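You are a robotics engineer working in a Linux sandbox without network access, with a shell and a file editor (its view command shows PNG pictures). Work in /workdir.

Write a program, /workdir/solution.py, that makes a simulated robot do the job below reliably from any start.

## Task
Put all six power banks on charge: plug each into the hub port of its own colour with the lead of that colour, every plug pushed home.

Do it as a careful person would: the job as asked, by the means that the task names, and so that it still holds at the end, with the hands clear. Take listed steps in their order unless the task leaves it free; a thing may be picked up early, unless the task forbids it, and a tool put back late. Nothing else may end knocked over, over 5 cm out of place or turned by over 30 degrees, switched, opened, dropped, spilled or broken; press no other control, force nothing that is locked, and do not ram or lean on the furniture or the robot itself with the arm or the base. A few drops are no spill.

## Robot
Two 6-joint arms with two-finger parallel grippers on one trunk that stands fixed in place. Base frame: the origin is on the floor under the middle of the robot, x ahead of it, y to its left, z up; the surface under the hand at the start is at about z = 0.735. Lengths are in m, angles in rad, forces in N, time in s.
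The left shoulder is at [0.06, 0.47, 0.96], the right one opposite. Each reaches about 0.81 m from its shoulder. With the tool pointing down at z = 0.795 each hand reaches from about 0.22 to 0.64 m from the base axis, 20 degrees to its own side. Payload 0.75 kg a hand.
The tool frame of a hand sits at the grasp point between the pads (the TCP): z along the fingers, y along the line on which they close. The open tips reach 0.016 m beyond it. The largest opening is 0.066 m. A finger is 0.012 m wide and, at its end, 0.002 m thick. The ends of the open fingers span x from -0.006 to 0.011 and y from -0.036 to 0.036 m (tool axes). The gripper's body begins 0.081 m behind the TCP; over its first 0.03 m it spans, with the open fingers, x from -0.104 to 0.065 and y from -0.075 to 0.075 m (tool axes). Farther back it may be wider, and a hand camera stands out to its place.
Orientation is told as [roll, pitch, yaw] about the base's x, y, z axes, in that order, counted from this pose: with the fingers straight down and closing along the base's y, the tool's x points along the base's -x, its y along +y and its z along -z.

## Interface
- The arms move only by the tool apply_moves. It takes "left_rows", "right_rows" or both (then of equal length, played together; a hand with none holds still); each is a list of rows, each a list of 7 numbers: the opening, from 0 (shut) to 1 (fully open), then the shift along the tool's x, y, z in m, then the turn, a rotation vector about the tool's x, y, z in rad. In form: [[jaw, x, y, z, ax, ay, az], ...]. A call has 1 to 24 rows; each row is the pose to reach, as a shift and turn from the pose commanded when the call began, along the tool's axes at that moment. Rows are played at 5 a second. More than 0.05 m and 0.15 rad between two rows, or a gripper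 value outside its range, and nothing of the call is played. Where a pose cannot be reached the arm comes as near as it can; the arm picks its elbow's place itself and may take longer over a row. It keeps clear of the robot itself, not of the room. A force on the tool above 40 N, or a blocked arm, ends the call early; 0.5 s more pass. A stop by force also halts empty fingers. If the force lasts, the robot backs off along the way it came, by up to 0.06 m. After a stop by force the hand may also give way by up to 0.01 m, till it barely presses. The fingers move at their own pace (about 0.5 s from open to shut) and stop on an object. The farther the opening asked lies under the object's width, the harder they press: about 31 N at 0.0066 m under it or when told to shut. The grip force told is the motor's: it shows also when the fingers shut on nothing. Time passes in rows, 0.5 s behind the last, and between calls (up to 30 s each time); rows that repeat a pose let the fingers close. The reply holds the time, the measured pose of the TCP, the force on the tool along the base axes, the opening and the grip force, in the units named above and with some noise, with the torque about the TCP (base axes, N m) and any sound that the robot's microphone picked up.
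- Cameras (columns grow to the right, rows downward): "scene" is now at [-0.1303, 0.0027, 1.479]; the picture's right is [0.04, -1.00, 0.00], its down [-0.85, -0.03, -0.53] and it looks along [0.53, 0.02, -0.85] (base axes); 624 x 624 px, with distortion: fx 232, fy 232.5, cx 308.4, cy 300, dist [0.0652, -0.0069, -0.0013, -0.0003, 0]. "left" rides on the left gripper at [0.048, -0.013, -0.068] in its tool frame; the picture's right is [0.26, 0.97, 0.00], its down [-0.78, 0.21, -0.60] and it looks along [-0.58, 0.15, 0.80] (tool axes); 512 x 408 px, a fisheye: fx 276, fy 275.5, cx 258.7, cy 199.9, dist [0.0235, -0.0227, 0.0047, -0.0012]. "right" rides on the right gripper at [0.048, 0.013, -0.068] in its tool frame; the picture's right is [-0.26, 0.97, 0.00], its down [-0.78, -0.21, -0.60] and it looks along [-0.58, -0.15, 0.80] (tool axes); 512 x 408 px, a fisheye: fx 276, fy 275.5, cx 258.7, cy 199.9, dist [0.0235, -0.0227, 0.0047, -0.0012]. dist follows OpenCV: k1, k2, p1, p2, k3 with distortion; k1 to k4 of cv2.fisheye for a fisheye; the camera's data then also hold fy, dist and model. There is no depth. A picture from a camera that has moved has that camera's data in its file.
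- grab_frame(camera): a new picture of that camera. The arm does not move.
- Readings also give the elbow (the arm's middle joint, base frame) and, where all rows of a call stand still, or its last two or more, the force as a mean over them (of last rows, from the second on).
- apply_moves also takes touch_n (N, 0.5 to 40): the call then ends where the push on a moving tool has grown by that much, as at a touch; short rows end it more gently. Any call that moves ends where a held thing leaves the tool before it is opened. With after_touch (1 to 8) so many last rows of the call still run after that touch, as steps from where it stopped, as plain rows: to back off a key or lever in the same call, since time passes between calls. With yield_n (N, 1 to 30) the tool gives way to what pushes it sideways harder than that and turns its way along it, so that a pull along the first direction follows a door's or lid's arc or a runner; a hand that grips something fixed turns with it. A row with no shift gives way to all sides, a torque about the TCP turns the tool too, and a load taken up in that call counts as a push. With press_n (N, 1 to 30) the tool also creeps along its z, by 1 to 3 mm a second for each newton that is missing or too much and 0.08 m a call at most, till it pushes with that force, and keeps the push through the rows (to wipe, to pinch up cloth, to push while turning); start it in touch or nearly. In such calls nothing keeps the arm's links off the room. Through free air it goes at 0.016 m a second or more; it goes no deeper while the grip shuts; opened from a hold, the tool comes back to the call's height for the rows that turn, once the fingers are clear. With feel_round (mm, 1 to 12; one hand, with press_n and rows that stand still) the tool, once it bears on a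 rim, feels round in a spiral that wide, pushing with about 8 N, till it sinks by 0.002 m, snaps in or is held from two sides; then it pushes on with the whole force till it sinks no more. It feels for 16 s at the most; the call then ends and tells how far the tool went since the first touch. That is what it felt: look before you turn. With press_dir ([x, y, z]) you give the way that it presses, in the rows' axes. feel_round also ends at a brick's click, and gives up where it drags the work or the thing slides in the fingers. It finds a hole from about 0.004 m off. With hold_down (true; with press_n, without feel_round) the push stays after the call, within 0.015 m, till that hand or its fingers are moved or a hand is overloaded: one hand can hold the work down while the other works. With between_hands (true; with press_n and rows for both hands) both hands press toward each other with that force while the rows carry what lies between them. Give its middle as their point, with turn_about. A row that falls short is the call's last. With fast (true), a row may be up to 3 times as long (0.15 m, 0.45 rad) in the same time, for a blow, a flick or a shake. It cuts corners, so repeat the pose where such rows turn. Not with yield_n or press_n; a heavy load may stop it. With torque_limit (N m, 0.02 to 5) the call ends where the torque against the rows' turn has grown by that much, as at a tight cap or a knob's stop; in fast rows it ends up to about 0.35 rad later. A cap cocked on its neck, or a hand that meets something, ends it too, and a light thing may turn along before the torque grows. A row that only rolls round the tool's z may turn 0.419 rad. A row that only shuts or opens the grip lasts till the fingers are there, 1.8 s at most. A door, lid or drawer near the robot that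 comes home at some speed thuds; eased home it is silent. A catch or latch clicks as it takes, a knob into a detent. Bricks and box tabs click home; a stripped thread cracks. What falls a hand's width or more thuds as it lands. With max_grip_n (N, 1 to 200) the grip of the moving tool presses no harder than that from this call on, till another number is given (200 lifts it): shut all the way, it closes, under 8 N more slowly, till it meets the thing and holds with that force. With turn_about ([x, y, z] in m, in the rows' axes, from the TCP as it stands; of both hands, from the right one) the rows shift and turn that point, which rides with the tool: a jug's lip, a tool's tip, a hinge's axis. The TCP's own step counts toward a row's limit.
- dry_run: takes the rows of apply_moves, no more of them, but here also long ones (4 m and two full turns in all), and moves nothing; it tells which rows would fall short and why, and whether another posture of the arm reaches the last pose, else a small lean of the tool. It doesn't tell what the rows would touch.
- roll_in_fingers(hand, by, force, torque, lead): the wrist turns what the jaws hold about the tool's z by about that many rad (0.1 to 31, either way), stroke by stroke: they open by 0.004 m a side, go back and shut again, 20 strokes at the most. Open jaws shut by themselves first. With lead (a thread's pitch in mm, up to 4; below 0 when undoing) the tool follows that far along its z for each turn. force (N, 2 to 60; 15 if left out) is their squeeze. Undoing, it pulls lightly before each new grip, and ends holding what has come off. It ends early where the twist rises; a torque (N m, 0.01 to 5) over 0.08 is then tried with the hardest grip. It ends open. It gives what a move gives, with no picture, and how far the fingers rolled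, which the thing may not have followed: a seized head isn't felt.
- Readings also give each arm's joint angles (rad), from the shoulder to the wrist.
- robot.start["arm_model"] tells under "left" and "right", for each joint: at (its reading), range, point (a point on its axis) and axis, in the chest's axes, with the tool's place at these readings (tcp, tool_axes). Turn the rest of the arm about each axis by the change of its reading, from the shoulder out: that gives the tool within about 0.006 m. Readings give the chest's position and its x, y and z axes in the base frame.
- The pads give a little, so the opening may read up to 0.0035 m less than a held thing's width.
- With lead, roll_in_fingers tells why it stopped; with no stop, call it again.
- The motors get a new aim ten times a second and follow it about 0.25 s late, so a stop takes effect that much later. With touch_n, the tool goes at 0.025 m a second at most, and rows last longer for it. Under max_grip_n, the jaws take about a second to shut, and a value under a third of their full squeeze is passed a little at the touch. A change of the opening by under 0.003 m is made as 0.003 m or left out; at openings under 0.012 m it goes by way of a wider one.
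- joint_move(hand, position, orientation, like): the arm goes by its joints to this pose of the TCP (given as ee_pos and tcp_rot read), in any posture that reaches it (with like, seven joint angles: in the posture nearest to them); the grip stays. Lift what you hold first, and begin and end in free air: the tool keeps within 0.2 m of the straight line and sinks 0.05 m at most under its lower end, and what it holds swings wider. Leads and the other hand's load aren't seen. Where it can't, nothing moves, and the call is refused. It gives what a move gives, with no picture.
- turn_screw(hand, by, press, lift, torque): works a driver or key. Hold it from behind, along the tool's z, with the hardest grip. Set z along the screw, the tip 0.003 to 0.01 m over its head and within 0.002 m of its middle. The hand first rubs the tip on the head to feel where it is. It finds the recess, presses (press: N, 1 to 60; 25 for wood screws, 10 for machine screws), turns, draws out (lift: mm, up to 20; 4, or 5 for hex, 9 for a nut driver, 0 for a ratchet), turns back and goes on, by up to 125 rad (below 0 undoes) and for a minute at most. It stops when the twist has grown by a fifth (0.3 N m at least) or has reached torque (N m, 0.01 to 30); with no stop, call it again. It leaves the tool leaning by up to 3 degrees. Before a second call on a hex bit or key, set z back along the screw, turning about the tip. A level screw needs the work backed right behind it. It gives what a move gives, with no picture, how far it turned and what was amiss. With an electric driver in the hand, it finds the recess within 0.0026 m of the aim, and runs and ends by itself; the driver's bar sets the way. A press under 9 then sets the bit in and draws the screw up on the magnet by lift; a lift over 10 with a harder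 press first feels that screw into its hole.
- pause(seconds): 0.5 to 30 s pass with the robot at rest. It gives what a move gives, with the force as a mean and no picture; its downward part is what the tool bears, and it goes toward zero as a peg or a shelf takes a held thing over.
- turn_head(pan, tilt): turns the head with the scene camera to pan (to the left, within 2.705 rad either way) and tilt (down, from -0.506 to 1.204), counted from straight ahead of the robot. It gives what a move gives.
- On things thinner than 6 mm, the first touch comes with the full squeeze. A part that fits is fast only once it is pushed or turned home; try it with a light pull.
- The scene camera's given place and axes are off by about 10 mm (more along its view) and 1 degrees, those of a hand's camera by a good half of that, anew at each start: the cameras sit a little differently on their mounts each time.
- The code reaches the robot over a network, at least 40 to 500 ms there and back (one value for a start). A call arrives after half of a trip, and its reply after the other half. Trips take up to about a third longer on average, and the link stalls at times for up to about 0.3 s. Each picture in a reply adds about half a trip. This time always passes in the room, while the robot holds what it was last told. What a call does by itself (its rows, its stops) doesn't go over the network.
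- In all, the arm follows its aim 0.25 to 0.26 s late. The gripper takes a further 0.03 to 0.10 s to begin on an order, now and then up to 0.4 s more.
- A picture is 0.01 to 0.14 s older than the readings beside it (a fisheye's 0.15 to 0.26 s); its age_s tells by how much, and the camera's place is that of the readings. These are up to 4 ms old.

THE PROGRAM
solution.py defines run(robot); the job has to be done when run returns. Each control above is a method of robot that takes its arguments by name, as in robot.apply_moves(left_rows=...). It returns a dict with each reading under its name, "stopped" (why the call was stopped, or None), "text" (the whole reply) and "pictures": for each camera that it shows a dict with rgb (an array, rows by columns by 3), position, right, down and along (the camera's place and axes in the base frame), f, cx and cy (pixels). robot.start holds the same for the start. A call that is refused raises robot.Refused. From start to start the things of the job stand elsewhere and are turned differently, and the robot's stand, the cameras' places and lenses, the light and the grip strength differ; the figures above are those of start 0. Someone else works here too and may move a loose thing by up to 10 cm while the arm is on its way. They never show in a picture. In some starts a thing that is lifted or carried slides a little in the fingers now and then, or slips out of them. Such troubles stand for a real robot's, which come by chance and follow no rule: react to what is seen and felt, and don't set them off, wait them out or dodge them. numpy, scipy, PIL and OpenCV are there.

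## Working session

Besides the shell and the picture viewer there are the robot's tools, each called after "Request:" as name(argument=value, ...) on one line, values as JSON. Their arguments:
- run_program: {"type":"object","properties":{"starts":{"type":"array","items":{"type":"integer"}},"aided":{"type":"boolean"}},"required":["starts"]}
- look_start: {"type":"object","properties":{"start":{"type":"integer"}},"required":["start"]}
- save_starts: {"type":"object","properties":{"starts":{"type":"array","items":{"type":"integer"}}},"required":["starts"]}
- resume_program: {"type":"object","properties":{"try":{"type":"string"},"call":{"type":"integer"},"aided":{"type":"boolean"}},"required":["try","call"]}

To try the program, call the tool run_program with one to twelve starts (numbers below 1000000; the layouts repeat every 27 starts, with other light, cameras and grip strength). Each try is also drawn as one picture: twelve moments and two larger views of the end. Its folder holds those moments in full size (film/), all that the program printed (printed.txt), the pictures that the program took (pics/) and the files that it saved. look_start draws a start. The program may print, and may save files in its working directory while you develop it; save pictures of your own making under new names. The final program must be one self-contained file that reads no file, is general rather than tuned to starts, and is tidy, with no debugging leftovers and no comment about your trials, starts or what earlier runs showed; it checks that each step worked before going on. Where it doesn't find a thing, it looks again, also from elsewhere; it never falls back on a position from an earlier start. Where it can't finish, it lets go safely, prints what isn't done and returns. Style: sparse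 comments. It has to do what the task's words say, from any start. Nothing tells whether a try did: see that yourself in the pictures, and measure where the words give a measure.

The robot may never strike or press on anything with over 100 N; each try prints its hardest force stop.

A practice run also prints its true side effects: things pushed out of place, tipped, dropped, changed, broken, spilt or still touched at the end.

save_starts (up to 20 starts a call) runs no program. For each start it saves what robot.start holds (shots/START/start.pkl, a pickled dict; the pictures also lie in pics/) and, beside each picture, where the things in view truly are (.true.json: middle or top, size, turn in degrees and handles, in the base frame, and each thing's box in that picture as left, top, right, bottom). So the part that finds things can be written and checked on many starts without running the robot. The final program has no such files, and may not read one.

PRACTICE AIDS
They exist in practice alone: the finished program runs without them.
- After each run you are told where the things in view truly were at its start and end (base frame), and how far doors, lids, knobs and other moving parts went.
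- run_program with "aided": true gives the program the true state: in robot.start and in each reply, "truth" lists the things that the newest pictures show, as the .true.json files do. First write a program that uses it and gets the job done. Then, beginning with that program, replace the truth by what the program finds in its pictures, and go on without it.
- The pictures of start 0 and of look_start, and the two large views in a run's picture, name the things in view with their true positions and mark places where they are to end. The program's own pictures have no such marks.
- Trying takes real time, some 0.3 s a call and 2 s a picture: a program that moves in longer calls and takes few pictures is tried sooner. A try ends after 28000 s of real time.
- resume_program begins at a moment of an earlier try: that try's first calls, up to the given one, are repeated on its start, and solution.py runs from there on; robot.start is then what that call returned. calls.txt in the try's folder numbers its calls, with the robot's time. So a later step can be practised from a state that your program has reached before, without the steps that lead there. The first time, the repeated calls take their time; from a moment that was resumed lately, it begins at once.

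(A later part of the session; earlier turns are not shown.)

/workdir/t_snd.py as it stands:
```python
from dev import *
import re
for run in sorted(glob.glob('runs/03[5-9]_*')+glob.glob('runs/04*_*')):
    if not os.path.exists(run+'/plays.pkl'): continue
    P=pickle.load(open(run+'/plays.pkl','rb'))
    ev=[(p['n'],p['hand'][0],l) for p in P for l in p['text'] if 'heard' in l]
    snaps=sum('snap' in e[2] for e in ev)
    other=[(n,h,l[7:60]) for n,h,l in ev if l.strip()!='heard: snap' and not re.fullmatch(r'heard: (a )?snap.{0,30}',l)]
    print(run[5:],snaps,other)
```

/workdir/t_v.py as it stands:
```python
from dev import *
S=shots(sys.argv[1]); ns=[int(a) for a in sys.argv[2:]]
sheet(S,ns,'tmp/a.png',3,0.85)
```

Request:
run_program(starts=[122,110,111,117,100,96,97,98,99,80,81,82])

```text
start 122: the program ran to its end; ended at 1302 s after 710 calls; force stops 0; side effects: none; picture: runs/044_start122/film.png
truly, at the start (base frame, m): short red lead middle [0.424, 0.148, 0.737]; wide red plug middle [0.48, 0.213, 0.739], turned -55.0 degrees; narrow red plug middle [0.504, 0.18, 0.739], turned -55.0 degrees; short yellow lead middle [0.274, 0.09, 0.737]; wide yellow plug middle [0.344, 0.14, 0.739], turned -68.0 degrees; narrow yellow plug middle [0.36, 0.103, 0.739], turned -68.0 degrees; short green lead middle [0.439, 0.336, 0.737]; wide green plug middle [0.521, 0.312, 0.739], turned -120.0 degrees; narrow green plug middle [0.501, 0.277, 0.739], turned -120.0 degrees; short blue lead middle [0.25, -0.497, 0.737]; wide blue plug middle [0.33, -0.468, 0.739], turned -84.0 degrees; narrow blue plug middle [0.335, -0.508, 0.739], turned -84.0 degrees; short pink lead middle [0.374, -0.597, 0.737]; wide pink plug middle [0.458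, -0.582, 0.739], turned -94.0 degrees; narrow pink plug middle [0.456, -0.622, 0.739], turned -94.0 degrees; short white lead middle [0.28, -0.369, 0.737]
truly, at the end (base frame, m): short red lead middle [0.348, 0.013, 0.781]; wide red plug middle [0.405, 0.033, 0.763], turned -104.0 degrees; narrow red plug middle [0.448, -0.007, 0.808], turned -103.0 degrees; short yellow lead middle [0.334, -0.041, 0.781]; wide yellow plug middle [0.391, -0.022, 0.763], turned -104.0 degrees; narrow yellow plug middle [0.434, -0.061, 0.808], turned -103.0 degrees; short green lead middle [0.324, -0.091, 0.768]; wide green plug middle [0.378, -0.076, 0.763], turned -104.0 degrees; narrow green plug middle [0.421, -0.115, 0.808], turned -104.0 degrees; short blue lead middle [0.307, -0.151, 0.78]; wide blue plug middle [0.364, -0.13, 0.763], turned -104.0 degrees; narrow blue plug middle [0.406, -0.169, 0.808], turned -104.0 degrees; short pink lead middle [0.293, -0.203, 0.78]; wide pink plug middle [0.351, -0.185, 0.763], turned -104.0 degrees; narrow pink plug middle [0.393, -0.223, 0.808], turned -104.0 degrees; short white lead middle [0.282, -0.262, 0.779]
.1] [-0.3 -0.6 -0.7]
[703]  seat s 85 0.96 p 58 0.89 [-0.5  0.1  0.1] [-0.5  0.9 -0.2]
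[705]  seat s 40 0.95 p 38 0.72 [-0.2  0.3 -0. ] [0.  0.3 0.1]
CHECKED 12 705
                                                                                                                                                                                                                                                                                                                                                                                                                                                                                                                                                                                                                                                                                                                                                                                                                                                                                                                                                                                                                                                                                                                                                                                                                                                                                                                                                                                                                                                                                                                                                                                                                                                                                                                                                                                                                                                                                                                                                                                                                                                                                                                                                                                                                                                                                                                                                                                            
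RESULT 12 home; tries 18 missing

start 110: the program ran to its end; ended at 1447 s after 734 calls; force stops 0; side effects: none; picture: runs/044_start110/film.png
truly, at the start (base frame, m): short red lead middle [0.353, 0.172, 0.737]; wide red plug middle [0.428, 0.213, 0.739], turned -76.0 degrees; narrow red plug middle [0.439, 0.174, 0.739], turned -76.0 degrees; short yellow lead middle [0.288, 0.146, 0.738]; wide yellow plug middle [0.368, 0.128, 0.74], turned -117.0 degrees; narrow yellow plug middle [0.359, 0.092, 0.739], turned -118.0 degrees; short green lead middle [0.356, 0.264, 0.737]; wide green plug middle [0.412, 0.328, 0.739], turned -55.0 degrees; narrow green plug middle [0.436, 0.295, 0.739], turned -55.0 degrees; short blue lead middle [0.389, -0.501, 0.737]; wide blue plug middle [0.474, -0.495, 0.739], turned -100.0 degrees; narrow blue plug middle [0.468, -0.534, 0.739], turned -100.0 degrees; short pink lead middle [0.272, -0.613, 0.737]; wide pink plug middle [0.349, -0.576, 0.739], turned -78.0 degrees; narrow pink plug middle [0.358, -0.615, 0.739], turned -78.0 degrees; short white lead middle [0.402, -0.406, 0.737]
truly, at the end (base frame, m): short red lead middle [0.284, -0.025, 0.782]; wide red plug middle [0.334, 0.009, 0.763], turned -89.0 degrees; narrow red plug middle [0.386, -0.018, 0.808], turned -88.0 degrees; short yellow lead middle [0.285, -0.08, 0.783]; wide yellow plug middle [0.336, -0.047, 0.763], turned -89.0 degrees; narrow yellow plug middle [0.388, -0.075, 0.808], turned -88.0 degrees; short green lead middle [0.286, -0.133, 0.787]; wide green plug middle [0.337, -0.103, 0.763], turned -89.0 degrees; narrow green plug middle [0.389, -0.13, 0.808], turned -89.0 degrees; short blue lead middle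 [0.289, -0.191, 0.778]; wide blue plug middle [0.338, -0.159, 0.763], turned -89.0 degrees; narrow blue plug middle [0.39, -0.185, 0.808], turned -89.0 degrees; short pink lead middle [0.29, -0.248, 0.778]; wide pink plug middle [0.34, -0.215, 0.763], turned -89.0 degrees; narrow pink plug middle [0.392, -0.242, 0.809], turned -89.0 degrees; short white lead middle [0.292, -0.307, 0.782]
 [-0.3 -0.6 -0.5]
[727]  seat s 87 0.96 p 56 0.89 [-0.5 -0.   0.1] [-0.4  0.4  0.6]
[729]  seat s 51 1.00 p 47 0.89 [-0.4  0.1  0.1] [-0.3  0.7  0.2]
CHECKED 12 729
                                                                                                                                                                                                                                                                                                                                                                                                                                                                                                                                                                                                                                                                                                                                                                                                                                                                                                                                                                                                                                                                                                                                                                                                                                                                                                                                                                                                                                                                                                                                                                                                                                                                                                                                                                                                                                                                                                                   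                                                                                                                                                                                                                                                                                                                                                                                                                                                                         
RESULT 12 home; tries 19 missing

start 111: the program ran to its end; ended at 1661 s after 956 calls; force stops 1, the hardest at 40 N; side effects: none; picture: runs/044_start111/film.png
truly, at the start (base frame, m): short red lead middle [0.284, 0.246, 0.737]; wide red plug middle [0.367, 0.267, 0.739], turned -90.0 degrees; narrow red plug middle [0.368, 0.227, 0.739], turned -90.0 degrees; short yellow lead middle [0.354, 0.155, 0.737]; wide yellow plug middle [0.433, 0.188, 0.739], turned -81.0 degrees; narrow yellow plug middle [0.44, 0.148, 0.739], turned -81.0 degrees; short green lead middle [0.272, 0.315, 0.737]; wide green plug middle [0.341, 0.365, 0.739], turned -68.0 degrees; narrow green plug middle [0.357, 0.328, 0.739], turned -68.0 degrees; short blue lead middle [0.437, -0.429, 0.737]; wide blue plug middle [0.52, -0.413, 0.739], turned -93.0 degrees; narrow blue plug middle [0.519, -0.453, 0.739], turned -93.0 degrees; short pink lead middle [0.288, -0.473, 0.737]; wide pink plug middle [0.373, -0.476, 0.739], turned -106.0 degrees; narrow pink plug middle [0.363, -0.514, 0.739], turned -106.0 degrees; short white lead middle [0.242, -0.24, 0.737]
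truly, at the end (base frame, m): short red lead middle [0.391, 0.053, 0.799]; wide red plug middle [0.408, 0.073, 0.763], turned 82.0 degrees; narrow red plug middle [0.456, 0.038, 0.809], turned 83.0 degrees; short yellow lead middle [0.346, -0.001, 0.776]; wide yellow plug middle [0.401, 0.018, 0.763], turned -98.0 degrees; narrow yellow plug middle [0.448, -0.017, 0.808], turned -97.0 degrees; short green lead middle [0.353, -0.023, 0.796]; wide green plug middle [0.394, -0.039, 0.763], turned 83.0 degrees; narrow green plug middle [0.441, -0.073, 0.809], turned 81.0 degrees; short blue lead middle [0.332, -0.119, 0.779]; wide blue plug middle [0.386, -0.094, 0.763], turned -98.0 degrees; narrow blue plug middle [0.433, -0.129, 0.808], turned -97.0 degrees; short pink lead middle [0.324, -0.174, 0.78]; wide pink plug middle [0.379, -0.149, 0.763], turned -98.0 degrees; narrow pink plug middle [0.426, -0.183, 0.809], turned -98.0 degrees; short white lead middle [0.317, -0.231, 0.782]
 [-0.1  0.1 -0.6]
[949]  seat s 82 0.94 p 62 0.95 [-0.6 -0.   0.1] [-0.1  0.7 -0.1]
[951]  seat s 56 0.98 p 46 0.87 [-0.5  0.2  0.1] [-0.2  2.2 -0.3]
CHECKED 12 951
                                                                                                                                                                                                                                                                                                                                                                                                                                                                                                                                                                                                                                                                                                                                                                                                                                                                                                                                                                                                                                                                                                                                                                                                                                                                               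                                                                                                                                                                                                                                                                                                                                                                                                                                                                                                                                                                                                                                                                                                                                                                                                                                                                                                                                                                                                                                                                                                             
RESULT 12 home; tries 24 missing

start 117: the program ran to its end; ended at 1410 s after 866 calls; force stops 0; side effects: none; picture: runs/044_start117/film.png
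truly, at the start (base frame, m): short red lead middle [0.44, 0.301, 0.742]; wide red plug middle [0.522, 0.28, 0.739], turned -120.0 degrees; narrow red plug middle [0.503, 0.245, 0.739], turned -120.0 degrees; short yellow lead middle [0.261, 0.128, 0.737]; wide yellow plug middle [0.326, 0.183, 0.739], turned -63.0 degrees; narrow yellow plug middle [0.345, 0.148, 0.739], turned -63.0 degrees; short green lead middle [0.377, 0.33, 0.737]; wide green plug middle [0.457, 0.36, 0.739], turned -84.0 degrees; narrow green plug middle [0.462, 0.32, 0.739], turned -84.0 degrees; short blue lead middle [0.442, -0.286, 0.738]; wide blue plug middle [0.53, -0.278, 0.739], turned -122.0 degrees; narrow blue plug middle [0.509, -0.312, 0.739], turned -122.0 degrees; short pink lead middle [0.241, -0.426, 0.737]; wide pink plug middle [0.319, -0.39, 0.739], turned -80.0 degrees; narrow pink plug middle [0.327, -0.43, 0.739], turned -80.0 degrees; short white lead middle [0.368, -0.251, 0.737]
truly, at the end (base frame, m): short red lead middle [0.399, 0.157, 0.782]; wide red plug middle [0.456, 0.176, 0.763], turned -105.0 degrees; narrow red plug middle [0.498, 0.135, 0.808], turned -105.0 degrees; short yellow lead middle [0.384, 0.104, 0.779]; wide yellow plug middle [0.442, 0.121, 0.763], turned -105.0 degrees; narrow yellow plug middle [0.484, 0.081, 0.808], turned -105.0 degrees; short green lead middle [0.37, 0.049, 0.778]; wide green plug middle [0.427, 0.068, 0.763], turned -105.0 degrees; narrow green plug middle [0.469, 0.027, 0.808], turned -105.0 degrees; short blue lead middle [0.376, -0.014, 0.791]; wide blue plug middle [0.413, 0.013, 0.763], turned -105.0 degrees; narrow blue plug middle [0.456, -0.026, 0.809], turned -106.0 degrees; short pink lead middle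 [0.341, -0.058, 0.779]; wide pink plug middle [0.398, -0.041, 0.763], turned -105.0 degrees; narrow pink plug middle [0.441, -0.081, 0.808], turned -105.0 degrees; short white lead middle [0.326, -0.115, 0.782]
 [-0.  -0.5 -0.5]
[859]  seat s 78 0.86 p 58 0.89 [-0.6  0.1  0.1] [-0.2  0.8 -0.1]
[861]  seat s 39 1.00 p 39 0.74 [-0.7  0.1  0. ] [ 0.1 -0.1 -0.2]
CHECKED 12 861
                                                                                                                                                                                                                                                                                                                                                                                                                                                                                                                                                                                                                                                                                                                                                                                                                                                                                                                                                                                                                                                                                                                                                                                                                                                                                                                                                                                                                                                                                                                                                                                                                                                                                                                                                                                                                                                                                                                                                                                                                                                                                                       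                                                                                                                                                                                                                                                                                     
RESULT 12 home; tries 22 missing

start 100: the program ran to its end; ended at 1858 s after 887 calls; force stops 0; side effects: none; picture: runs/044_start100/film.png
truly, at the start (base frame, m): short red lead middle [0.491, 0.275, 0.737]; wide red plug middle [0.55, 0.336, 0.739], turned -58.0 degrees; narrow red plug middle [0.572, 0.303, 0.739], turned -58.0 degrees; short yellow lead middle [0.481, 0.193, 0.737]; wide yellow plug middle [0.556, 0.233, 0.739], turned -75.0 degrees; narrow yellow plug middle [0.567, 0.195, 0.739], turned -75.0 degrees; short green lead middle [0.487, 0.446, 0.737]; wide green plug middle [0.572, 0.44, 0.739], turned -108.0 degrees; narrow green plug middle [0.56, 0.402, 0.739], turned -108.0 degrees; short blue lead middle [0.48, -0.244, 0.737]; wide blue plug middle [0.563, -0.264, 0.739], turned -117.0 degrees; narrow blue plug middle [0.546, -0.3, 0.739], turned -117.0 degrees; short pink lead middle [0.249, -0.481, 0.737]; wide pink plug middle [0.325, -0.441, 0.739], turned -76.0 degrees; narrow pink plug middle [0.335, -0.479, 0.739], turned -76.0 degrees; short white lead middle [0.373, -0.35, 0.737]
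truly, at the end (base frame, m): short red lead middle [0.381, 0.08, 0.78]; wide red plug middle [0.43, 0.115, 0.763], turned -86.0 degrees; narrow red plug middle [0.482, 0.09, 0.808], turned -86.0 degrees; short yellow lead middle [0.385, 0.023, 0.78]; wide yellow plug middle [0.434, 0.059, 0.763], turned -86.0 degrees; narrow yellow plug middle [0.486, 0.034, 0.808], turned -86.0 degrees; short green lead middle [0.39, -0.034, 0.778]; wide green plug middle [0.438, 0.003, 0.763], turned -86.0 degrees; narrow green plug middle [0.491, -0.022, 0.808], turned -86.0 degrees; short blue lead middle [0.393, -0.088, 0.78]; wide blue plug middle [0.442, -0.053, 0.763], turned -86.0 degrees; narrow blue plug middle [0.495, -0.077, 0.808], turned -86.0 degrees; short pink lead middle [0.397, -0.143, 0.779]; wide pink plug middle [0.446, -0.109, 0.763], turned -86.0 degrees; narrow pink plug middle [0.499, -0.133, 0.808], turned -86.0 degrees; short white lead middle [0.402, -0.202, 0.782]
 [ 0.3  0.4 -0.5]
[880]  seat s 83 0.88 p 58 0.92 [-0.4  0.1  0.1] [-0.3  0.4 -0.1]
[882]  seat s 40 1.00 p 46 0.88 [-1.4  0.2  0.8] [-1.6  3.  -0.7]
CHECKED 12 882
                                                                                                                                                                                                                                                                                                                                                                                                                                                                                                                                                                                                                                                                                                                                                                                                                                                                                                                                                                                                                                                                                                                                                                                                                                                                                    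                                                                                                                                                                                                                                                                                                                                                                                                                                                                                                                                                                                                                                                                                                                                                                                                                                                                                                                                                                                                                                                                                                        
RESULT 12 home; tries 23 missing

start 96: the program ran to its end; ended at 1873 s after 987 calls; force stops 0; side effects: none; picture: runs/044_start96/film.png
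truly, at the start (base frame, m): short red lead middle [0.454, 0.188, 0.737]; wide red plug middle [0.514, 0.249, 0.739], turned -58.0 degrees; narrow red plug middle [0.536, 0.216, 0.739], turned -58.0 degrees; short yellow lead middle [0.274, 0.072, 0.737]; wide yellow plug middle [0.359, 0.061, 0.739], turned -111.0 degrees; narrow yellow plug middle [0.345, 0.024, 0.739], turned -111.0 degrees; short green lead middle [0.468, 0.367, 0.737]; wide green plug middle [0.554, 0.367, 0.739], turned -104.0 degrees; narrow green plug middle [0.545, 0.328, 0.739], turned -104.0 degrees; short blue lead middle [0.39, -0.459, 0.737]; wide blue plug middle [0.457, -0.407, 0.739], turned -67.0 degrees; narrow blue plug middle [0.474, -0.444, 0.739], turned -67.0 degrees; short pink lead middle [0.476, -0.469, 0.737]; wide pink plug middle [0.56, -0.441, 0.739], turned -107.0 degrees; narrow pink plug middle [0.548, -0.48, 0.739], turned -107.0 degrees; short white lead middle [0.295, -0.318, 0.737]
truly, at the end (base frame, m): short red lead middle [0.38, 0.003, 0.783]; wide red plug middle [0.423, 0.046, 0.763], turned -79.0 degrees; narrow red plug middle [0.479, 0.028, 0.808], turned -78.0 degrees; short yellow lead middle [0.39, -0.05, 0.778]; wide yellow plug middle [0.434, -0.009, 0.763], turned -79.0 degrees; narrow yellow plug middle [0.49, -0.027, 0.808], turned -79.0 degrees; short green lead middle [0.403, -0.101, 0.768]; wide green plug middle [0.445, -0.064, 0.763], turned -80.0 degrees; narrow green plug middle [0.501, -0.082, 0.808], turned -79.0 degrees; short blue lead middle [0.413, -0.163, 0.781]; wide blue plug middle [0.456, -0.12, 0.763], turned -78.0 degrees; narrow blue plug middle [0.512, -0.136, 0.808], turned -78.0 degrees; short pink lead middle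 [0.451, -0.22, 0.783]; wide pink plug middle [0.466, -0.173, 0.763], turned -82.0 degrees; narrow pink plug middle [0.523, -0.191, 0.809], turned -78.0 degrees; short white lead middle [0.435, -0.273, 0.78]
 [ 0.2  0.2 -0.4]
[980]  seat s 78 0.86 p 36 0.97 [-1.5  0.1  0.1] [-0.3 -0.   0.6]
[982]  seat s 38 0.97 p 38 0.72 [-0.3  0.1  0.2] [-0.1  1.3 -0.2]
CHECKED 12 982
                                                                                                                                                                                                                                                                                                                                                                                                                                                                                                                                                                                                                                                                                                                                                                                                                                                                                                                                                                                                                                                                                                                                                                                                                                                                                                                                                                                                                                                                                                                                                                                                                                                                                                                                                                                                                                                                                                                                                                                                                                                                                                           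                                                                                                                                                                                                                                                                                 
RESULT 12 home; tries 25 missing

start 97: the program ran to its end; ended at 1125 s after 690 calls; force stops 0; side effects: none; picture: runs/044_start97/film.png
truly, at the start (base frame, m): short red lead middle [0.451, 0.207, 0.737]; wide red plug middle [0.532, 0.234, 0.739], turned -86.0 degrees; narrow red plug middle [0.536, 0.194, 0.739], turned -86.0 degrees; short yellow lead middle [0.453, 0.119, 0.737]; wide yellow plug middle [0.537, 0.137, 0.739], turned -92.0 degrees; narrow yellow plug middle [0.536, 0.097, 0.739], turned -92.0 degrees; short green lead middle [0.411, 0.316, 0.737]; wide green plug middle [0.494, 0.335, 0.739], turned -91.0 degrees; narrow green plug middle [0.494, 0.295, 0.739], turned -91.0 degrees; short blue lead middle [0.498, -0.54, 0.737]; wide blue plug middle [0.558, -0.48, 0.739], turned -59.0 degrees; narrow blue plug middle [0.58, -0.514, 0.739], turned -59.0 degrees; short pink lead middle [0.278, -0.571, 0.737]; wide pink plug middle [0.354, -0.531, 0.739], turned -76.0 degrees; narrow pink plug middle [0.364, -0.57, 0.739], turned -76.0 degrees; short white lead middle [0.274, -0.36, 0.737]
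truly, at the end (base frame, m): short red lead middle [0.389, 0.052, 0.744]; wide red plug middle [0.49, 0.028, 0.762], turned -103.0 degrees; narrow red plug middle [0.4, -0.033, 0.739], turned -142.0 degrees; short yellow lead middle [0.422, -0.047, 0.782]; wide yellow plug middle [0.479, -0.027, 0.763], turned -103.0 degrees; narrow yellow plug middle [0.523, -0.066, 0.809], turned -103.0 degrees; short green lead middle [0.41, -0.103, 0.786]; wide green plug middle [0.466, -0.082, 0.763], turned -103.0 degrees; narrow green plug middle [0.511, -0.121, 0.809], turned -103.0 degrees; short blue lead middle [0.307, -0.199, 0.737]; wide blue plug middle [0.394, -0.184, 0.739], turned -98.0 degrees; narrow blue plug middle [0.385, -0.236, 0.739], turned -98.0 degrees; short pink lead middle [0.278, -0.571, 0.737]; wide pink plug middle [0.354, -0.531, 0.739], turned -76.0 degrees; narrow pink plug middle [0.364, -0.57, 0.739], turned -76.0 degrees; short white lead middle [0.274, -0.36, 0.737]
-50. -104.] -0
[661]  tug shift 1,2 0.89 width 1.7 [-5.6 -1.3 -1.4] [-1.7 -2.1 10.8]
  lifted [0. 0. 0.] [-0.7  0.  -6.4]
STEP wide blue plug 685
                                                                                                                                                                                                                                                                                                                                                                                                                                                                                                                                                                                                                                                                                                                                                                                                                                                                                                                                                                                                                                                                                                                                                                                                                                                                                           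                                                                                                                                                                                                                                                                                                                                                                                                                                                                                                                                                                                                                                                                                                                                                                                                                                                                                                                                                                                                                                                                                                 
RESULT 5 home; tries 30 missing rN bW bN pW pN wW wN

start 98: the program ran to its end; ended at 1222 s after 756 calls; force stops 0; side effects: none; picture: runs/044_start98/film.png
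truly, at the start (base frame, m): short red lead middle [0.402, 0.32, 0.737]; wide red plug middle [0.487, 0.306, 0.739], turned -113.0 degrees; narrow red plug middle [0.472, 0.269, 0.739], turned -113.0 degrees; short yellow lead middle [0.285, 0.217, 0.737]; wide yellow plug middle [0.356, 0.264, 0.739], turned -70.0 degrees; narrow yellow plug middle [0.37, 0.227, 0.739], turned -70.0 degrees; short green lead middle [0.371, 0.426, 0.737]; wide green plug middle [0.456, 0.418, 0.739], turned -109.0 degrees; narrow green plug middle [0.444, 0.38, 0.739], turned -109.0 degrees; short blue lead middle [0.257, -0.317, 0.737]; wide blue plug middle [0.339, -0.293, 0.739], turned -88.0 degrees; narrow blue plug middle [0.342, -0.333, 0.739], turned -88.0 degrees; short pink lead middle [0.389, -0.394, 0.737]; wide pink plug middle [0.446, -0.331, 0.739], turned -56.0 degrees; narrow pink plug middle [0.469, -0.363, 0.739], turned -56.0 degrees; short white lead middle [0.434, -0.234, 0.737]
truly, at the end (base frame, m): short red lead middle [0.32, 0.119, 0.767]; wide red plug middle [0.366, 0.15, 0.763], turned -87.0 degrees; narrow red plug middle [0.419, 0.125, 0.808], turned -86.0 degrees; short yellow lead middle [0.323, 0.063, 0.769]; wide yellow plug middle [0.369, 0.094, 0.763], turned -86.0 degrees; narrow yellow plug middle [0.423, 0.069, 0.808], turned -86.0 degrees; short green lead middle [0.328, 0.005, 0.767]; wide green plug middle [0.373, 0.038, 0.763], turned -86.0 degrees; narrow green plug middle [0.426, 0.012, 0.808], turned -86.0 degrees; short blue lead middle [0.327, -0.054, 0.779]; wide blue plug middle [0.376, -0.018, 0.763], turned -86.0 degrees; narrow blue plug middle [0.429, -0.043, 0.808], turned -86.0 degrees; short pink lead middle [0.331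, -0.108, 0.779]; wide pink plug middle [0.38, -0.074, 0.763], turned -86.0 degrees; narrow pink plug middle [0.433, -0.099, 0.808], turned -86.0 degrees; short white lead middle [0.336, -0.167, 0.782]
 [ 0.  -0.2  0.2]
[749]  seat s 85 0.90 p 63 0.95 [-0.4 -0.1  0.1] [-0.2 -0.   0.2]
[751]  seat s 50 1.00 p 48 0.91 [-0.7  0.   0.1] [-0.3  1.4 -0. ]
CHECKED 12 751
                                                                                                                                                                                                                                                                                                                                                                                                                                                                                                                                                                                                                                                                                                                                                                                                                                                                                                                                                                                                                                                                                                                                                                                                                                                                                                                                                                                                                                                                                                                                                                                                                                                                                                                                                                                                                                                                                                                                                                                                                                                                                                                 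                                                                                                                                                                                                                                                                           
RESULT 12 home; tries 19 missing

start 99: the program ran to its end; ended at 1789 s after 906 calls; force stops 1, the hardest at 40 N; side effects: none; picture: runs/044_start99/film.png
truly, at the start (base frame, m): short red lead middle [0.475, 0.393, 0.738]; wide red plug middle [0.56, 0.388, 0.739], turned -107.0 degrees; narrow red plug middle [0.549, 0.349, 0.739], turned -108.0 degrees; short yellow lead middle [0.413, 0.268, 0.737]; wide yellow plug middle [0.498, 0.264, 0.739], turned -106.0 degrees; narrow yellow plug middle [0.488, 0.225, 0.739], turned -106.0 degrees; short green lead middle [0.537, 0.346, 0.737]; wide green plug middle [0.618, 0.32, 0.739], turned -122.0 degrees; narrow green plug middle [0.598, 0.285, 0.739], turned -122.0 degrees; short blue lead middle [0.328, -0.313, 0.737]; wide blue plug middle [0.413, -0.3, 0.739], turned -95.0 degrees; narrow blue plug middle [0.41, -0.34, 0.739], turned -95.0 degrees; short pink lead middle [0.54, -0.347, 0.737]; wide pink plug middle [0.612, -0.301, 0.739], turned -71.0 degrees; narrow pink plug middle [0.625, -0.338, 0.739], turned -71.0 degrees; short white lead middle [0.36, -0.157, 0.737]
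truly, at the end (base frame, m): short red lead middle [0.424, 0.125, 0.78]; wide red plug middle [0.474, 0.159, 0.763], turned -88.0 degrees; narrow red plug middle [0.526, 0.132, 0.808], turned -88.0 degrees; short yellow lead middle [0.426, 0.07, 0.78]; wide yellow plug middle [0.476, 0.103, 0.763], turned -88.0 degrees; narrow yellow plug middle [0.528, 0.076, 0.808], turned -88.0 degrees; short green lead middle [0.428, 0.013, 0.779]; wide green plug middle [0.477, 0.047, 0.763], turned -88.0 degrees; narrow green plug middle [0.53, 0.02, 0.808], turned -88.0 degrees; short blue lead middle [0.43, -0.042, 0.778]; wide blue plug middle [0.479, -0.01, 0.763], turned -88.0 degrees; narrow blue plug middle [0.532, -0.036, 0.808], turned -88.0 degrees; short pink lead middle [0.433, -0.094, 0.77]; wide pink plug middle [0.481, -0.066, 0.763], turned -88.0 degrees; narrow pink plug middle [0.533, -0.091, 0.808], turned -88.0 degrees; short white lead middle [0.434, -0.157, 0.781]
[-0.1 -0.5 -0.3]
[899]  seat s 102 0.94 p 54 0.77 [-0.2  0.   0.1] [-0.2 -0.4  0.3]
[901]  seat s 41 1.00 p 44 0.85 [-1.4  0.4  0.6] [-1.6  2.9 -0.5]
CHECKED 12 901
                                                                                                                                                                                                                                                                                                                                                                                                                                                                                                                                                                                                                                                                                                                                                                                                                                                                                                                                                                                                                                                                                                                                                                                                                                                                                       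                                                                                                                                                                                                                                                                                                                                                                                                                                                                                                                                                                                                                                                                                                                                                                                                                                                                                                                                                                                                                                                                                                     
RESULT 12 home; tries 25 missing

start 80: the program ran to its end; ended at 1175 s after 717 calls; force stops 0; side effects: none; picture: runs/044_start80/film.png
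truly, at the start (base frame, m): short red lead middle [0.507, 0.416, 0.737]; wide red plug middle [0.591, 0.402, 0.739], turned -113.0 degrees; narrow red plug middle [0.576, 0.365, 0.739], turned -113.0 degrees; short yellow lead middle [0.337, 0.256, 0.737]; wide yellow plug middle [0.419, 0.279, 0.739], turned -88.0 degrees; narrow yellow plug middle [0.422, 0.239, 0.739], turned -88.0 degrees; short green lead middle [0.43, 0.313, 0.737]; wide green plug middle [0.512, 0.332, 0.739], turned -87.0 degrees; narrow green plug middle [0.515, 0.292, 0.739], turned -87.0 degrees; short blue lead middle [0.519, -0.311, 0.737]; wide blue plug middle [0.604, -0.302, 0.739], turned -98.0 degrees; narrow blue plug middle [0.599, -0.342, 0.739], turned -98.0 degrees; short pink lead middle [0.446, -0.414, 0.737]; wide pink plug middle [0.527, -0.388, 0.739], turned -86.0 degrees; narrow pink plug middle [0.53, -0.428, 0.739], turned -86.0 degrees; short white lead middle [0.302, -0.263, 0.737]
truly, at the end (base frame, m): short red lead middle [0.404, 0.156, 0.781]; wide red plug middle [0.461, 0.177, 0.763], turned -101.0 degrees; narrow red plug middle [0.504, 0.14, 0.808], turned -101.0 degrees; short yellow lead middle [0.396, 0.106, 0.77]; wide yellow plug middle [0.45, 0.122, 0.763], turned -102.0 degrees; narrow yellow plug middle [0.494, 0.085, 0.808], turned -101.0 degrees; short green lead middle [0.382, 0.048, 0.781]; wide green plug middle [0.439, 0.067, 0.763], turned -101.0 degrees; narrow green plug middle [0.484, 0.03, 0.808], turned -101.0 degrees; short blue lead middle [0.372, -0.01, 0.78]; wide blue plug middle [0.428, 0.012, 0.763], turned -101.0 degrees; narrow blue plug middle [0.472, -0.025, 0.808], turned -101.0 degrees; short pink lead middle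 [0.36, -0.063, 0.78]; wide pink plug middle [0.417, -0.043, 0.763], turned -101.0 degrees; narrow pink plug middle [0.46, -0.08, 0.808], turned -101.0 degrees; short white lead middle [0.35, -0.122, 0.78]
 [-0.  -0.  -0.1]
[710]  seat s 90 0.95 p 62 0.94 [-0.5  0.   0.1] [-0.1 -0.6  0.1]
[712]  seat s 50 1.00 p 47 0.89 [ 0.9 -0.1  0.1] [-0.2  1.2 -0.1]
CHECKED 12 712
                                                                                                                                                                                                                                                                                                                                                                                                                                                                                                                                                                                                                                                                                                                                                                                                                                                                                                                                                                                                                                                                                                                                                                                                                                                                                                                                                                                                                                                                                                                                                                                                                                                                                                                                                                                                                                                                                                                                                                                                                                                                                                             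                                                                                                                                                                                                                                                                               
RESULT 12 home; tries 17 missing

start 81: the program ran to its end; ended at 1245 s after 694 calls; force stops 0; side effects: none; picture: runs/044_start81/film.png
truly, at the start (base frame, m): short red lead middle [0.46, 0.337, 0.737]; wide red plug middle [0.535, 0.378, 0.739], turned -75.0 degrees; narrow red plug middle [0.546, 0.34, 0.739], turned -75.0 degrees; short yellow lead middle [0.275, 0.21, 0.737]; wide yellow plug middle [0.348, 0.255, 0.739], turned -71.0 degrees; narrow yellow plug middle [0.361, 0.217, 0.739], turned -71.0 degrees; short green lead middle [0.428, 0.53, 0.737]; wide green plug middle [0.512, 0.513, 0.739], turned -115.0 degrees; narrow green plug middle [0.495, 0.477, 0.739], turned -115.0 degrees; short blue lead middle [0.455, -0.352, 0.738]; wide blue plug middle [0.515, -0.29, 0.74], turned -57.0 degrees; narrow blue plug middle [0.536, -0.324, 0.739], turned -59.0 degrees; short pink lead middle [0.508, -0.287, 0.737]; wide pink plug middle [0.591, -0.269, 0.739], turned -92.0 degrees; narrow pink plug middle [0.591, -0.309, 0.739], turned -91.0 degrees; short white lead middle [0.353, -0.185, 0.737]
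truly, at the end (base frame, m): short red lead middle [0.378, 0.207, 0.779]; wide red plug middle [0.433, 0.233, 0.763], turned -97.0 degrees; narrow red plug middle [0.48, 0.198, 0.808], turned -97.0 degrees; short yellow lead middle [0.371, 0.152, 0.78]; wide yellow plug middle [0.426, 0.177, 0.763], turned -97.0 degrees; narrow yellow plug middle [0.472, 0.143, 0.808], turned -97.0 degrees; short green lead middle [0.364, 0.096, 0.778]; wide green plug middle [0.418, 0.122, 0.763], turned -97.0 degrees; narrow green plug middle [0.465, 0.087, 0.808], turned -97.0 degrees; short blue lead middle [0.356, 0.043, 0.778]; wide blue plug middle [0.411, 0.066, 0.763], turned -97.0 degrees; narrow blue plug middle [0.459, 0.032, 0.808], turned -97.0 degrees; short pink lead middle [0.35, -0.014, 0.78]; wide pink plug middle [0.404, 0.011, 0.763], turned -97.0 degrees; narrow pink plug middle [0.452, -0.023, 0.808], turned -97.0 degrees; short white lead middle [0.343, -0.072, 0.781]
 [-0.1 -0.2 -0.3]
[687]  seat s 86 0.95 p 60 0.95 [-0.4 -0.1  0.1] [-0.2  0.4  0. ]
[689]  seat s 49 1.00 p 48 0.91 [-1.2  0.1  0.1] [-0.2  0.8 -0.3]
CHECKED 12 689
                                                                                                                                                                                                                                                                                                                                                                                                                                                                                                                                                                                                                                                                                                                                                                                                                                                                                                                                                                                                                                                                                                                                                                                                                                                                                       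                                                                                                                                                                                                                                                                                                                                                                                                                                                                                                                                                                                                                                                                                                                                                                                                                                                                                                                                                                                                                                                                                                     
RESULT 12 home; tries 18 missing

start 82: the program ran to its end; ended at 1392 s after 797 calls; force stops 0; side effects: none; picture: runs/044_start82/film.png
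truly, at the start (base frame, m): short red lead middle [0.455, 0.231, 0.737]; wide red plug middle [0.541, 0.234, 0.739], turned -102.0 degrees; narrow red plug middle [0.533, 0.194, 0.739], turned -102.0 degrees; short yellow lead middle [0.272, 0.06, 0.737]; wide yellow plug middle [0.341, 0.111, 0.739], turned -67.0 degrees; narrow yellow plug middle [0.357, 0.075, 0.739], turned -67.0 degrees; short green lead middle [0.407, 0.311, 0.737]; wide green plug middle [0.486, 0.343, 0.739], turned -82.0 degrees; narrow green plug middle [0.493, 0.303, 0.739], turned -82.0 degrees; short blue lead middle [0.467, -0.271, 0.737]; wide blue plug middle [0.55, -0.288, 0.739], turned -116.0 degrees; narrow blue plug middle [0.534, -0.325, 0.739], turned -116.0 degrees; short pink lead middle [0.497, -0.521, 0.737]; wide pink plug middle [0.561, -0.465, 0.739], turned -63.0 degrees; narrow pink plug middle [0.58, -0.5, 0.739], turned -63.0 degrees; short white lead middle [0.312, -0.115, 0.737]
truly, at the end (base frame, m): short red lead middle [0.411, 0.071, 0.779]; wide red plug middle [0.459, 0.106, 0.763], turned -86.0 degrees; narrow red plug middle [0.513, 0.082, 0.808], turned -85.0 degrees; short yellow lead middle [0.415, 0.015, 0.779]; wide yellow plug middle [0.464, 0.051, 0.763], turned -86.0 degrees; narrow yellow plug middle [0.517, 0.026, 0.808], turned -85.0 degrees; short green lead middle [0.42, -0.041, 0.782]; wide green plug middle [0.468, -0.006, 0.763], turned -86.0 degrees; narrow green plug middle [0.521, -0.03, 0.808], turned -86.0 degrees; short blue lead middle [0.423, -0.097, 0.779]; wide blue plug middle [0.472, -0.062, 0.763], turned -86.0 degrees; narrow blue plug middle [0.524, -0.085, 0.808], turned -86.0 degrees; short pink lead middle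 [0.428, -0.153, 0.78]; wide pink plug middle [0.476, -0.117, 0.763], turned -86.0 degrees; narrow pink plug middle [0.53, -0.141, 0.809], turned -86.0 degrees; short white lead middle [0.433, -0.211, 0.782]
 [-0.1 -0.2 -0.7]
[790]  seat s 83 0.93 p 56 0.92 [-1.  -0.   0.1] [-0.1  0.7  0. ]
[792]  seat s 39 0.97 p 48 0.92 [-0.5  0.1  0.1] [-0.3  1.5 -0.3]
CHECKED 12 792
                                                                                                                                                                                                                                                                                                                                                                                                                                                                                                                                                                                                                                                                                                                                                                                                                                                                                                                                                                                                                                                                                                                                                                                                                                                                                                                                                                                                                                                                                                                                                                                                                                                                                                                                                                                                                                                                                                                                                                                                                                                                                                           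                                                                                                                                                                                                                                                                                 
RESULT 12 home; tries 21 missing
```

```bash
cd /workdir; python3 t_snd.py | grep ^044; python3 summ.py 044_start97 | sed 's/seat([^)]*)//g'| cut -c1-230
```

```text
044_start100 12 []
044_start110 12 []
044_start111 12 [(99, 'l', 'thud'), (441, 'l', 'thud')]
044_start117 12 []
044_start122 12 []
044_start80 12 []
044_start81 12 []
044_start82 12 []
044_start96 12 []
044_start97 5 []
044_start98 12 []
044_start99 12 []
== 044_start97
 !! [24] EDGE [252. 256.]
 L55T  !! [43] NOTE draw wide red plug 0.06 0.00 [29.1  7.3] bend [394.8 205.2 737. ]
 !! [43] NOTE draw narrow red plug 0.07 0.00 [29.9 -2.1] bend [394.8 205.2 737. ]
[43] rW c0.06 l 0.35 RELAY: m.99 n.91 o.77 STEP rW
 L55T [60] FERRY red left 27 [-65 79] -0 1,-2 0.92 width 2.0 STEP rW
 L55T [80] rW c0.00 l 0.45: m1 n.88 o.82 al2 push<16.0,8.2>*  HOME rW
[119] rN c0.91 l 0.45 RELAY: m1 n.96 o.72 STEP rN
[136] rN c0.84 l 0.45 RELAY: m.97 n.92 o.70 STEP rN
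[152] rN c0.83 l 0.45 RELAY: m1 n.89 o.79 STEP rN
[169] rN c0.83 l 0.45 RELAY: m1 n.89 o.70 STEP rN
[186] rN c0.84 l 0.45 RELAY: m1 n.91 o.85 STEP rN
[202] rN c0.83 l 0.45 RELAY: m1 n.92 o.83 STEP rN
[220] rN c0.83 l 0.45 RELAY: m.98 n.91 o.79 STEP rN
[237] rN c0.83 l 0.45 RELAY: m1 n.85 o.87 STEP rN
[255] rN c0.84 l 0.45 RELAY: m1 n.85 o.83 STEP rN
[271] rN c0.83 l 0.45 RELAY: m1 n.85 o.85 STEP rN
[287] rN c0.83 l 0.45 RELAY: m1 n.94 o.85 STEP rN
[304] rN c0.83 l 0.45 RELAY: m1 n.87 o.81 STEP rN
[321] rN c0.83 l 0.45 RELAY: m1 n.91 o.87 STEP rN
[337] rN c0.83 l 0.45 RELAY: m1 n.93 o.77 STEP rN
[354] rN c0.83 l 0.45 RELAY: m.98 n.91 o.79 STEP rN
[372] rN c0.83 l 0.45 RELAY: m1 n.85 o.77 STEP rN
[389] rN c0.83 l 0.45 RELAY: m1 n.91 o.77 STEP rN
[405] rN c0.84 l 0.45 RELAY: m1 n.94 o.83 STEP rN
[422] rN c0.83 l 0.45 RELAY: m1 n.91 o.75 STEP rN
 L55T  !! [438] NOTE draw wide yellow plug 0.06 0.00 [29.8  3.4] bend [399.  125.4 737. ]
[438] yW c0.06 l 0.35 RELAY: m.99 n.93 o.76 STEP yW
 L55T [456] FERRY yellow left 26 [-65 -7] -0 -2,-3 0.94 width 1.5 STEP yW
 L53T [477] yW c1.01 l 0.65: m.97 n.88 o.82 al3 push<14.0,9.7>*  HOME yW
[521] yN c2.34 r 0.55: m1 n.92 o.87 al3 push<18.0,9.5>*  HOME yN
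 L56T [558] FERRY green left 28 [-50 -48] -0 -3,-2 0.94 width 2.0 STEP gW
 L55T [587] gW c0.00 r 0.45: m1 n.86 o.91 al2 push<16.0,9.9>*  HOME gW
[622] gN c0.00 r 0.45: m1 n.87 o.70 al3 push<18.0,8.8>*  HOME gN
 L54T [659] FERRY blue right 27 [ -50 -104] -0 1,2 0.89 width 1.7 STEP bW
RESULT 5 home; tries 30 missing rN bW bN pW pN wW wN
```

```bash
cd /workdir; for s in 111 96 99 100; do python3 summ.py 044_start$s -q | grep -v "^ L[0-9]*T \[[0-9]*\] FERRY.*STEP" | grep -v "EDGE\|RESULT\|NOTE draw" | sed 's/seat([^)]*)//g' | cut -c1-230; done
```

```text
== 044_start111
 L54T [45] FERRY red left 27 [-50 64] -0 -5,-1 0.72 width 1.5 SHORT ['stopped in row 2 (left hand): the held thing left the tool; th !! [47] the left hand was stopped
 L54T [76] FERRY red left 27 [-50 64] -0 -6,-2 0.89 width 2.2 SHORT ['heard: thud', 'stopped in row 9 (left hand): the held thing le !! [78] the left hand was stopped
 L17F  L55T  L56T [114] rW c0.00 l 0.45: m1 n.88 o.61 SLID SLID SLID SLID SLID SLID al7 push<20.0,6.5> SHORT ['stops so far: 1, the hardest at 40 N', 'stopped in row 6 (left !! [164] the left hand was stopped
[239] TUG rN left 9 3,2 0.98 width 1.3 STEP rN
[266] rN c0.37 l 0.35: m1 n.96 o.92 SLID al2 push<16.0,8.4>*  HOME rN
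 L55T [419] FERRY green left 27 [-50 -33] -0 -7,0 0.70 width 1.5 SHORT ['heard: thud', 'stops so far: 1, the hardest at 40 N', 'stopped !! [421] the left hand was stopped
 L54F  L50T [448] FERRY green left 26 [-50 -33] -0 -16,-25 0.61 width 2.2 STEP gW
 L56T [471] gN c0.00 r 0.45: m1 n.91 o.83 SLID SLID al4 push<16.0,7.3>*  HOME gN
 L54T  !! [644] NOTE white is in the lane of pink
[646] wN c0.73 r 0.45 RELAY: m.95 n.76 o.79 STEP wN
 L54T  !! [661] NOTE white is in the lane of pink
[765] pN c0.00 r 0.45: m.95 n.74 o.61 SLID al2 push<9.5,2.6> al4 push<14.0,7.7>*  HOME pN
 L55T [841] wW c0.00 r 0.45: m.85 n.91 o.81 SLID al3 push<14.0,9.>*  HOME wW
[882] wN c0.00 r 0.45: m.91 n.91 o.85 SLID al6 push<14.0,6.4>*  HOME wN
             CHECKED 12 951
== 044_start96
 L51T  !! [41] NOTE yellow is in the lane of red
 L55T [122] rW c0.00 l 0.45: m.97 n.66 o.72 al2 push<9.5,2.5> al5 push<18.0,9.>*  HOME rW
 L52T [297] FERRY green left 26 [-50 -33] -0 -5,-8 0.95 width 0.0 !! [299] missed the green cord
[388] gN c0.00 r 0.45: m.95 n.79 o.74 SLID al3 push<16.0,0.3> al5 push<14.0,6.4>*  HOME gN
 L55T  !! [457] NOTE white is in the lane of blue
 L55T  !! [488] NOTE pink lies on blue
 L55T  !! [517] NOTE pink is in the lane of blue
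 L54T  !! [549] NOTE pink is in the lane of blue
 L55T  !! [579] NOTE pink is in the lane of blue
[678] bN c0.00 r 0.45: m.91 n.82 o.77 SLID al4 push<14.0,7.5>*  HOME bN
 L54T [827] wW c0.46 r 0.25: m.84 n.75 o.71 SLID SLID al9 !! [864] could not line up the wide white plug
 L56T [878] wW c0.35 r 0.25: m.87 n.79 o.68 SLID SLID al2 push<12.0,7.7>*  HOME wW
             CHECKED 12 982
== 044_start99
 L53T [279] FERRY green left 26 [-65 -48] -17 SHORT ['stops so far: 1, the hardest at 40 N', 'stopped in row 1 (left !! [281] the left hand was stopped
 L56T  !! [436] NOTE white is in the lane of blue
 L56T  !! [438] NOTE blue lies on white
 L54T  !! [470] NOTE white is in the lane of blue
 L56T  !! [498] NOTE white lies on blue
 L56T  !! [526] NOTE white lies on blue
 L56T  !! [553] NOTE white lies on blue
[555] wW c1.17 r 0.25 RELAY: m.88 n.75 o.68 STEP wW
             CHECKED 12 901
== 044_start100
 L50T [286] FERRY green left 26 [-50 -33] -0 -3,-9 0.89 width 0.0 !! [288] missed the green cord
 L54F  L54F  L54F  L54F [345] FERRY green right 27 [-50 -48] -0 -8,3 0.92 width 2.1 STEP gW
[399] gN c0.07 r 0.55: m.97 n.81 o.70 SLID al4 push<18.0,9.1>*  HOME gN
 L54F  L55T  !! [439] NOTE white lies on blue
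 L54T  !! [465] NOTE white lies on blue
 L54F  L49F  L3F  L56T  !! [499] NOTE white lies on blue
[589] bN c0.00 r 0.45: m.97 n.79 o.75 SLID al5 push<18.0,8.5>*  HOME bN
[630] pN c0.49 r 0.0 RELAY: m.91 n.92 o.86 STEP pN
 L56T [760] wW c0.31 r 0.25: m.80 n.72 o.65 SLID al6 push<12.0,8.4>*  HOME wW
             CHECKED 12 882
```

```bash
cd /workdir; sed 's/  */ /g' runs/044_start97/printed.txt | awk '/^\[119\]/{f=1} f{print; n++} n>26{exit}' | cut -c1-220; grep "^S " runs/044_start97/printed.txt; grep "^\[[0-9]*\]station\|station" runs/044_start97/printed.txt | head -3; cat t_f2.py; python3 t_v.py 044_start97 119 136 152
```

```text
[119] saw narrow red plug 0.99 [422.4 -68.9] -55
PLAN narrow red plug cost 0.91 left 0.45 False [-80. 80. 4.] [0. 0. 0.] from [-64. 43.4 4. ] [ 0. 0. -43.5]
[122] mid 1.00 58 [423.3 -69.8 737.6] [ 1.3 0.6 -52.2]
[124] near 0.96 51 [424.3 -70.8 737.6] [ 2.7 -0.4 -51.9] 0.7
 down [-1.3 -0.7 2.6] [-2.1 3.2 10.5]
[128] open 0.72 38 [-14.1 1.8 24.8] [ 0.3 -153.7 1.6] width 0.0109
 carried [-5.1 10.8 1.8] 0.0109
STEP narrow red plug 133
[136] saw narrow red plug 0.99 [411.5 -44.7] -55
PLAN narrow red plug cost 0.84 left 0.45 False [-80. 80. 4.] [0. 0. 0.] from [-79.5 65. 4. ] [ 0. 0. -43.5]
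[138] mid 0.97 56 [412.6 -45.9 737.2] [ 1.5 0.4 -53.6]
[140] near 0.92 49 [413.6 -46.5 737.7] [ 2.6 -0.5 -54.2] 0.7
 down [ 0.9 -0.4 2.8] [-2.9 4.2 10.9]
[144] open 0.70 37 [-13.8 -0.4 24.7] [ -0.3 -153.8 2.1] width 0.0109
 carried [-4.2 8.9 2.4] 0.0109
STEP narrow red plug 149
[152] saw narrow red plug 1.00 [415.7 -43.7] -50
PLAN narrow red plug cost 0.83 left 0.45 False [-80. 80. 4.] [0. 0. 0.] from [-75.6 66.8 4. ] [ 0. 0. -38.5]
[154] mid 1.00 58 [416.6 -45. 737. ] [ 1.4 -0.5 -50.4]
[156] near 0.89 47 [416.9 -45.2 738.2] [ 2. -0.1 -50. ] 0.7
 down [-0.5 -0. 2.3] [-0.9 2.5 5.2]
[161] open 0.79 42 [-15.4 0.5 24.9] [ -0.4 -153.7 1.2] width 0.0109
 carried [-6.5 14.6 3.5] 0.0109
STEP narrow red plug 166
[169] saw narrow red plug 0.99 [411.7 -42.7] -50
PLAN narrow red plug cost 0.83 left 0.45 False [-80. 80. 4.] [0. 0. 0.] from [-79.7 67. 4. ] [ 0. 0. -38.5]
[171] mid 1.00 58 [412.4 -44.4 737. ] [ 2.2 -0.3 -52.3]
S [ 476.3 -124.3  735. ] [  0.    0.  -11.5] [(array([0.1, 0.4, 0.5]), array([ 1.8, -0.6, -1.6])), (array([-0.1, -0.4, -3.1]), array([ 2.9,  1.1, -1.3]))]
[17]station left 1.00 248 [ 479.3 -128.   739.2] [-1.9  0.4 -9.9] [ 0.  -0.4  0.   0.   0.   0. ]
[20]station right 1.00 240 [ 476.  -128.4  733.3] [ -2.7  -1.4 -10.1] [ 0.   0.  -0.   0.   0.3 -0.1]
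from dev import *
import io,contextlib,re
run,ns=sys.argv[1],[int(a) for a in sys.argv[3:]]; c=int(sys.argv[2])
S=shots(run)
class R: pass
r=R(); r.start=pickle.load(open('shots/%d/start.pkl'%(int(re.search(r'start(\d+)',run)[1])%27),'rb')); arms=[Arm(r,'left'),Arm(r,'right')]
np.set_printoptions(precision=2,linewidth=220)
ims=[]
for n in ns:
    d=S[n]; p=getpic(d); line=d['line']; st=d['S']; room=Room(st,d['home'],0.254)
    crowd=cord_crowding([p],line); m=middle(line)
    taken=np.vstack([np.full((1,3),9.)]+[put(st,lattice((-0.13,PORT_Y[k]-0.06,0),(0,PORT_Y[k]+0.01,0),0.015)) for k in range(c)])
    print(n,'crowd',crowd[m-3:m+4],'mid',line[m]*1e3)
    sp=places(arms,c,room,taken)
    for cr in (crowd,0*crowd):
        with contextlib.redirect_stdout(io.StringIO()) as o: pl=plan_ferry(arms,line,cr,*sp,room)
        print('   ',o.getvalue().strip())
def over(d,p,im):
    for u in p.pixels(d['line']): cv2.circle(im,tuple(np.rint(u).astype(int)),1,(255,0,0),-1)
    return im
sheet(S,ns,'tmp/a.png',3,0.9,over=over)
```

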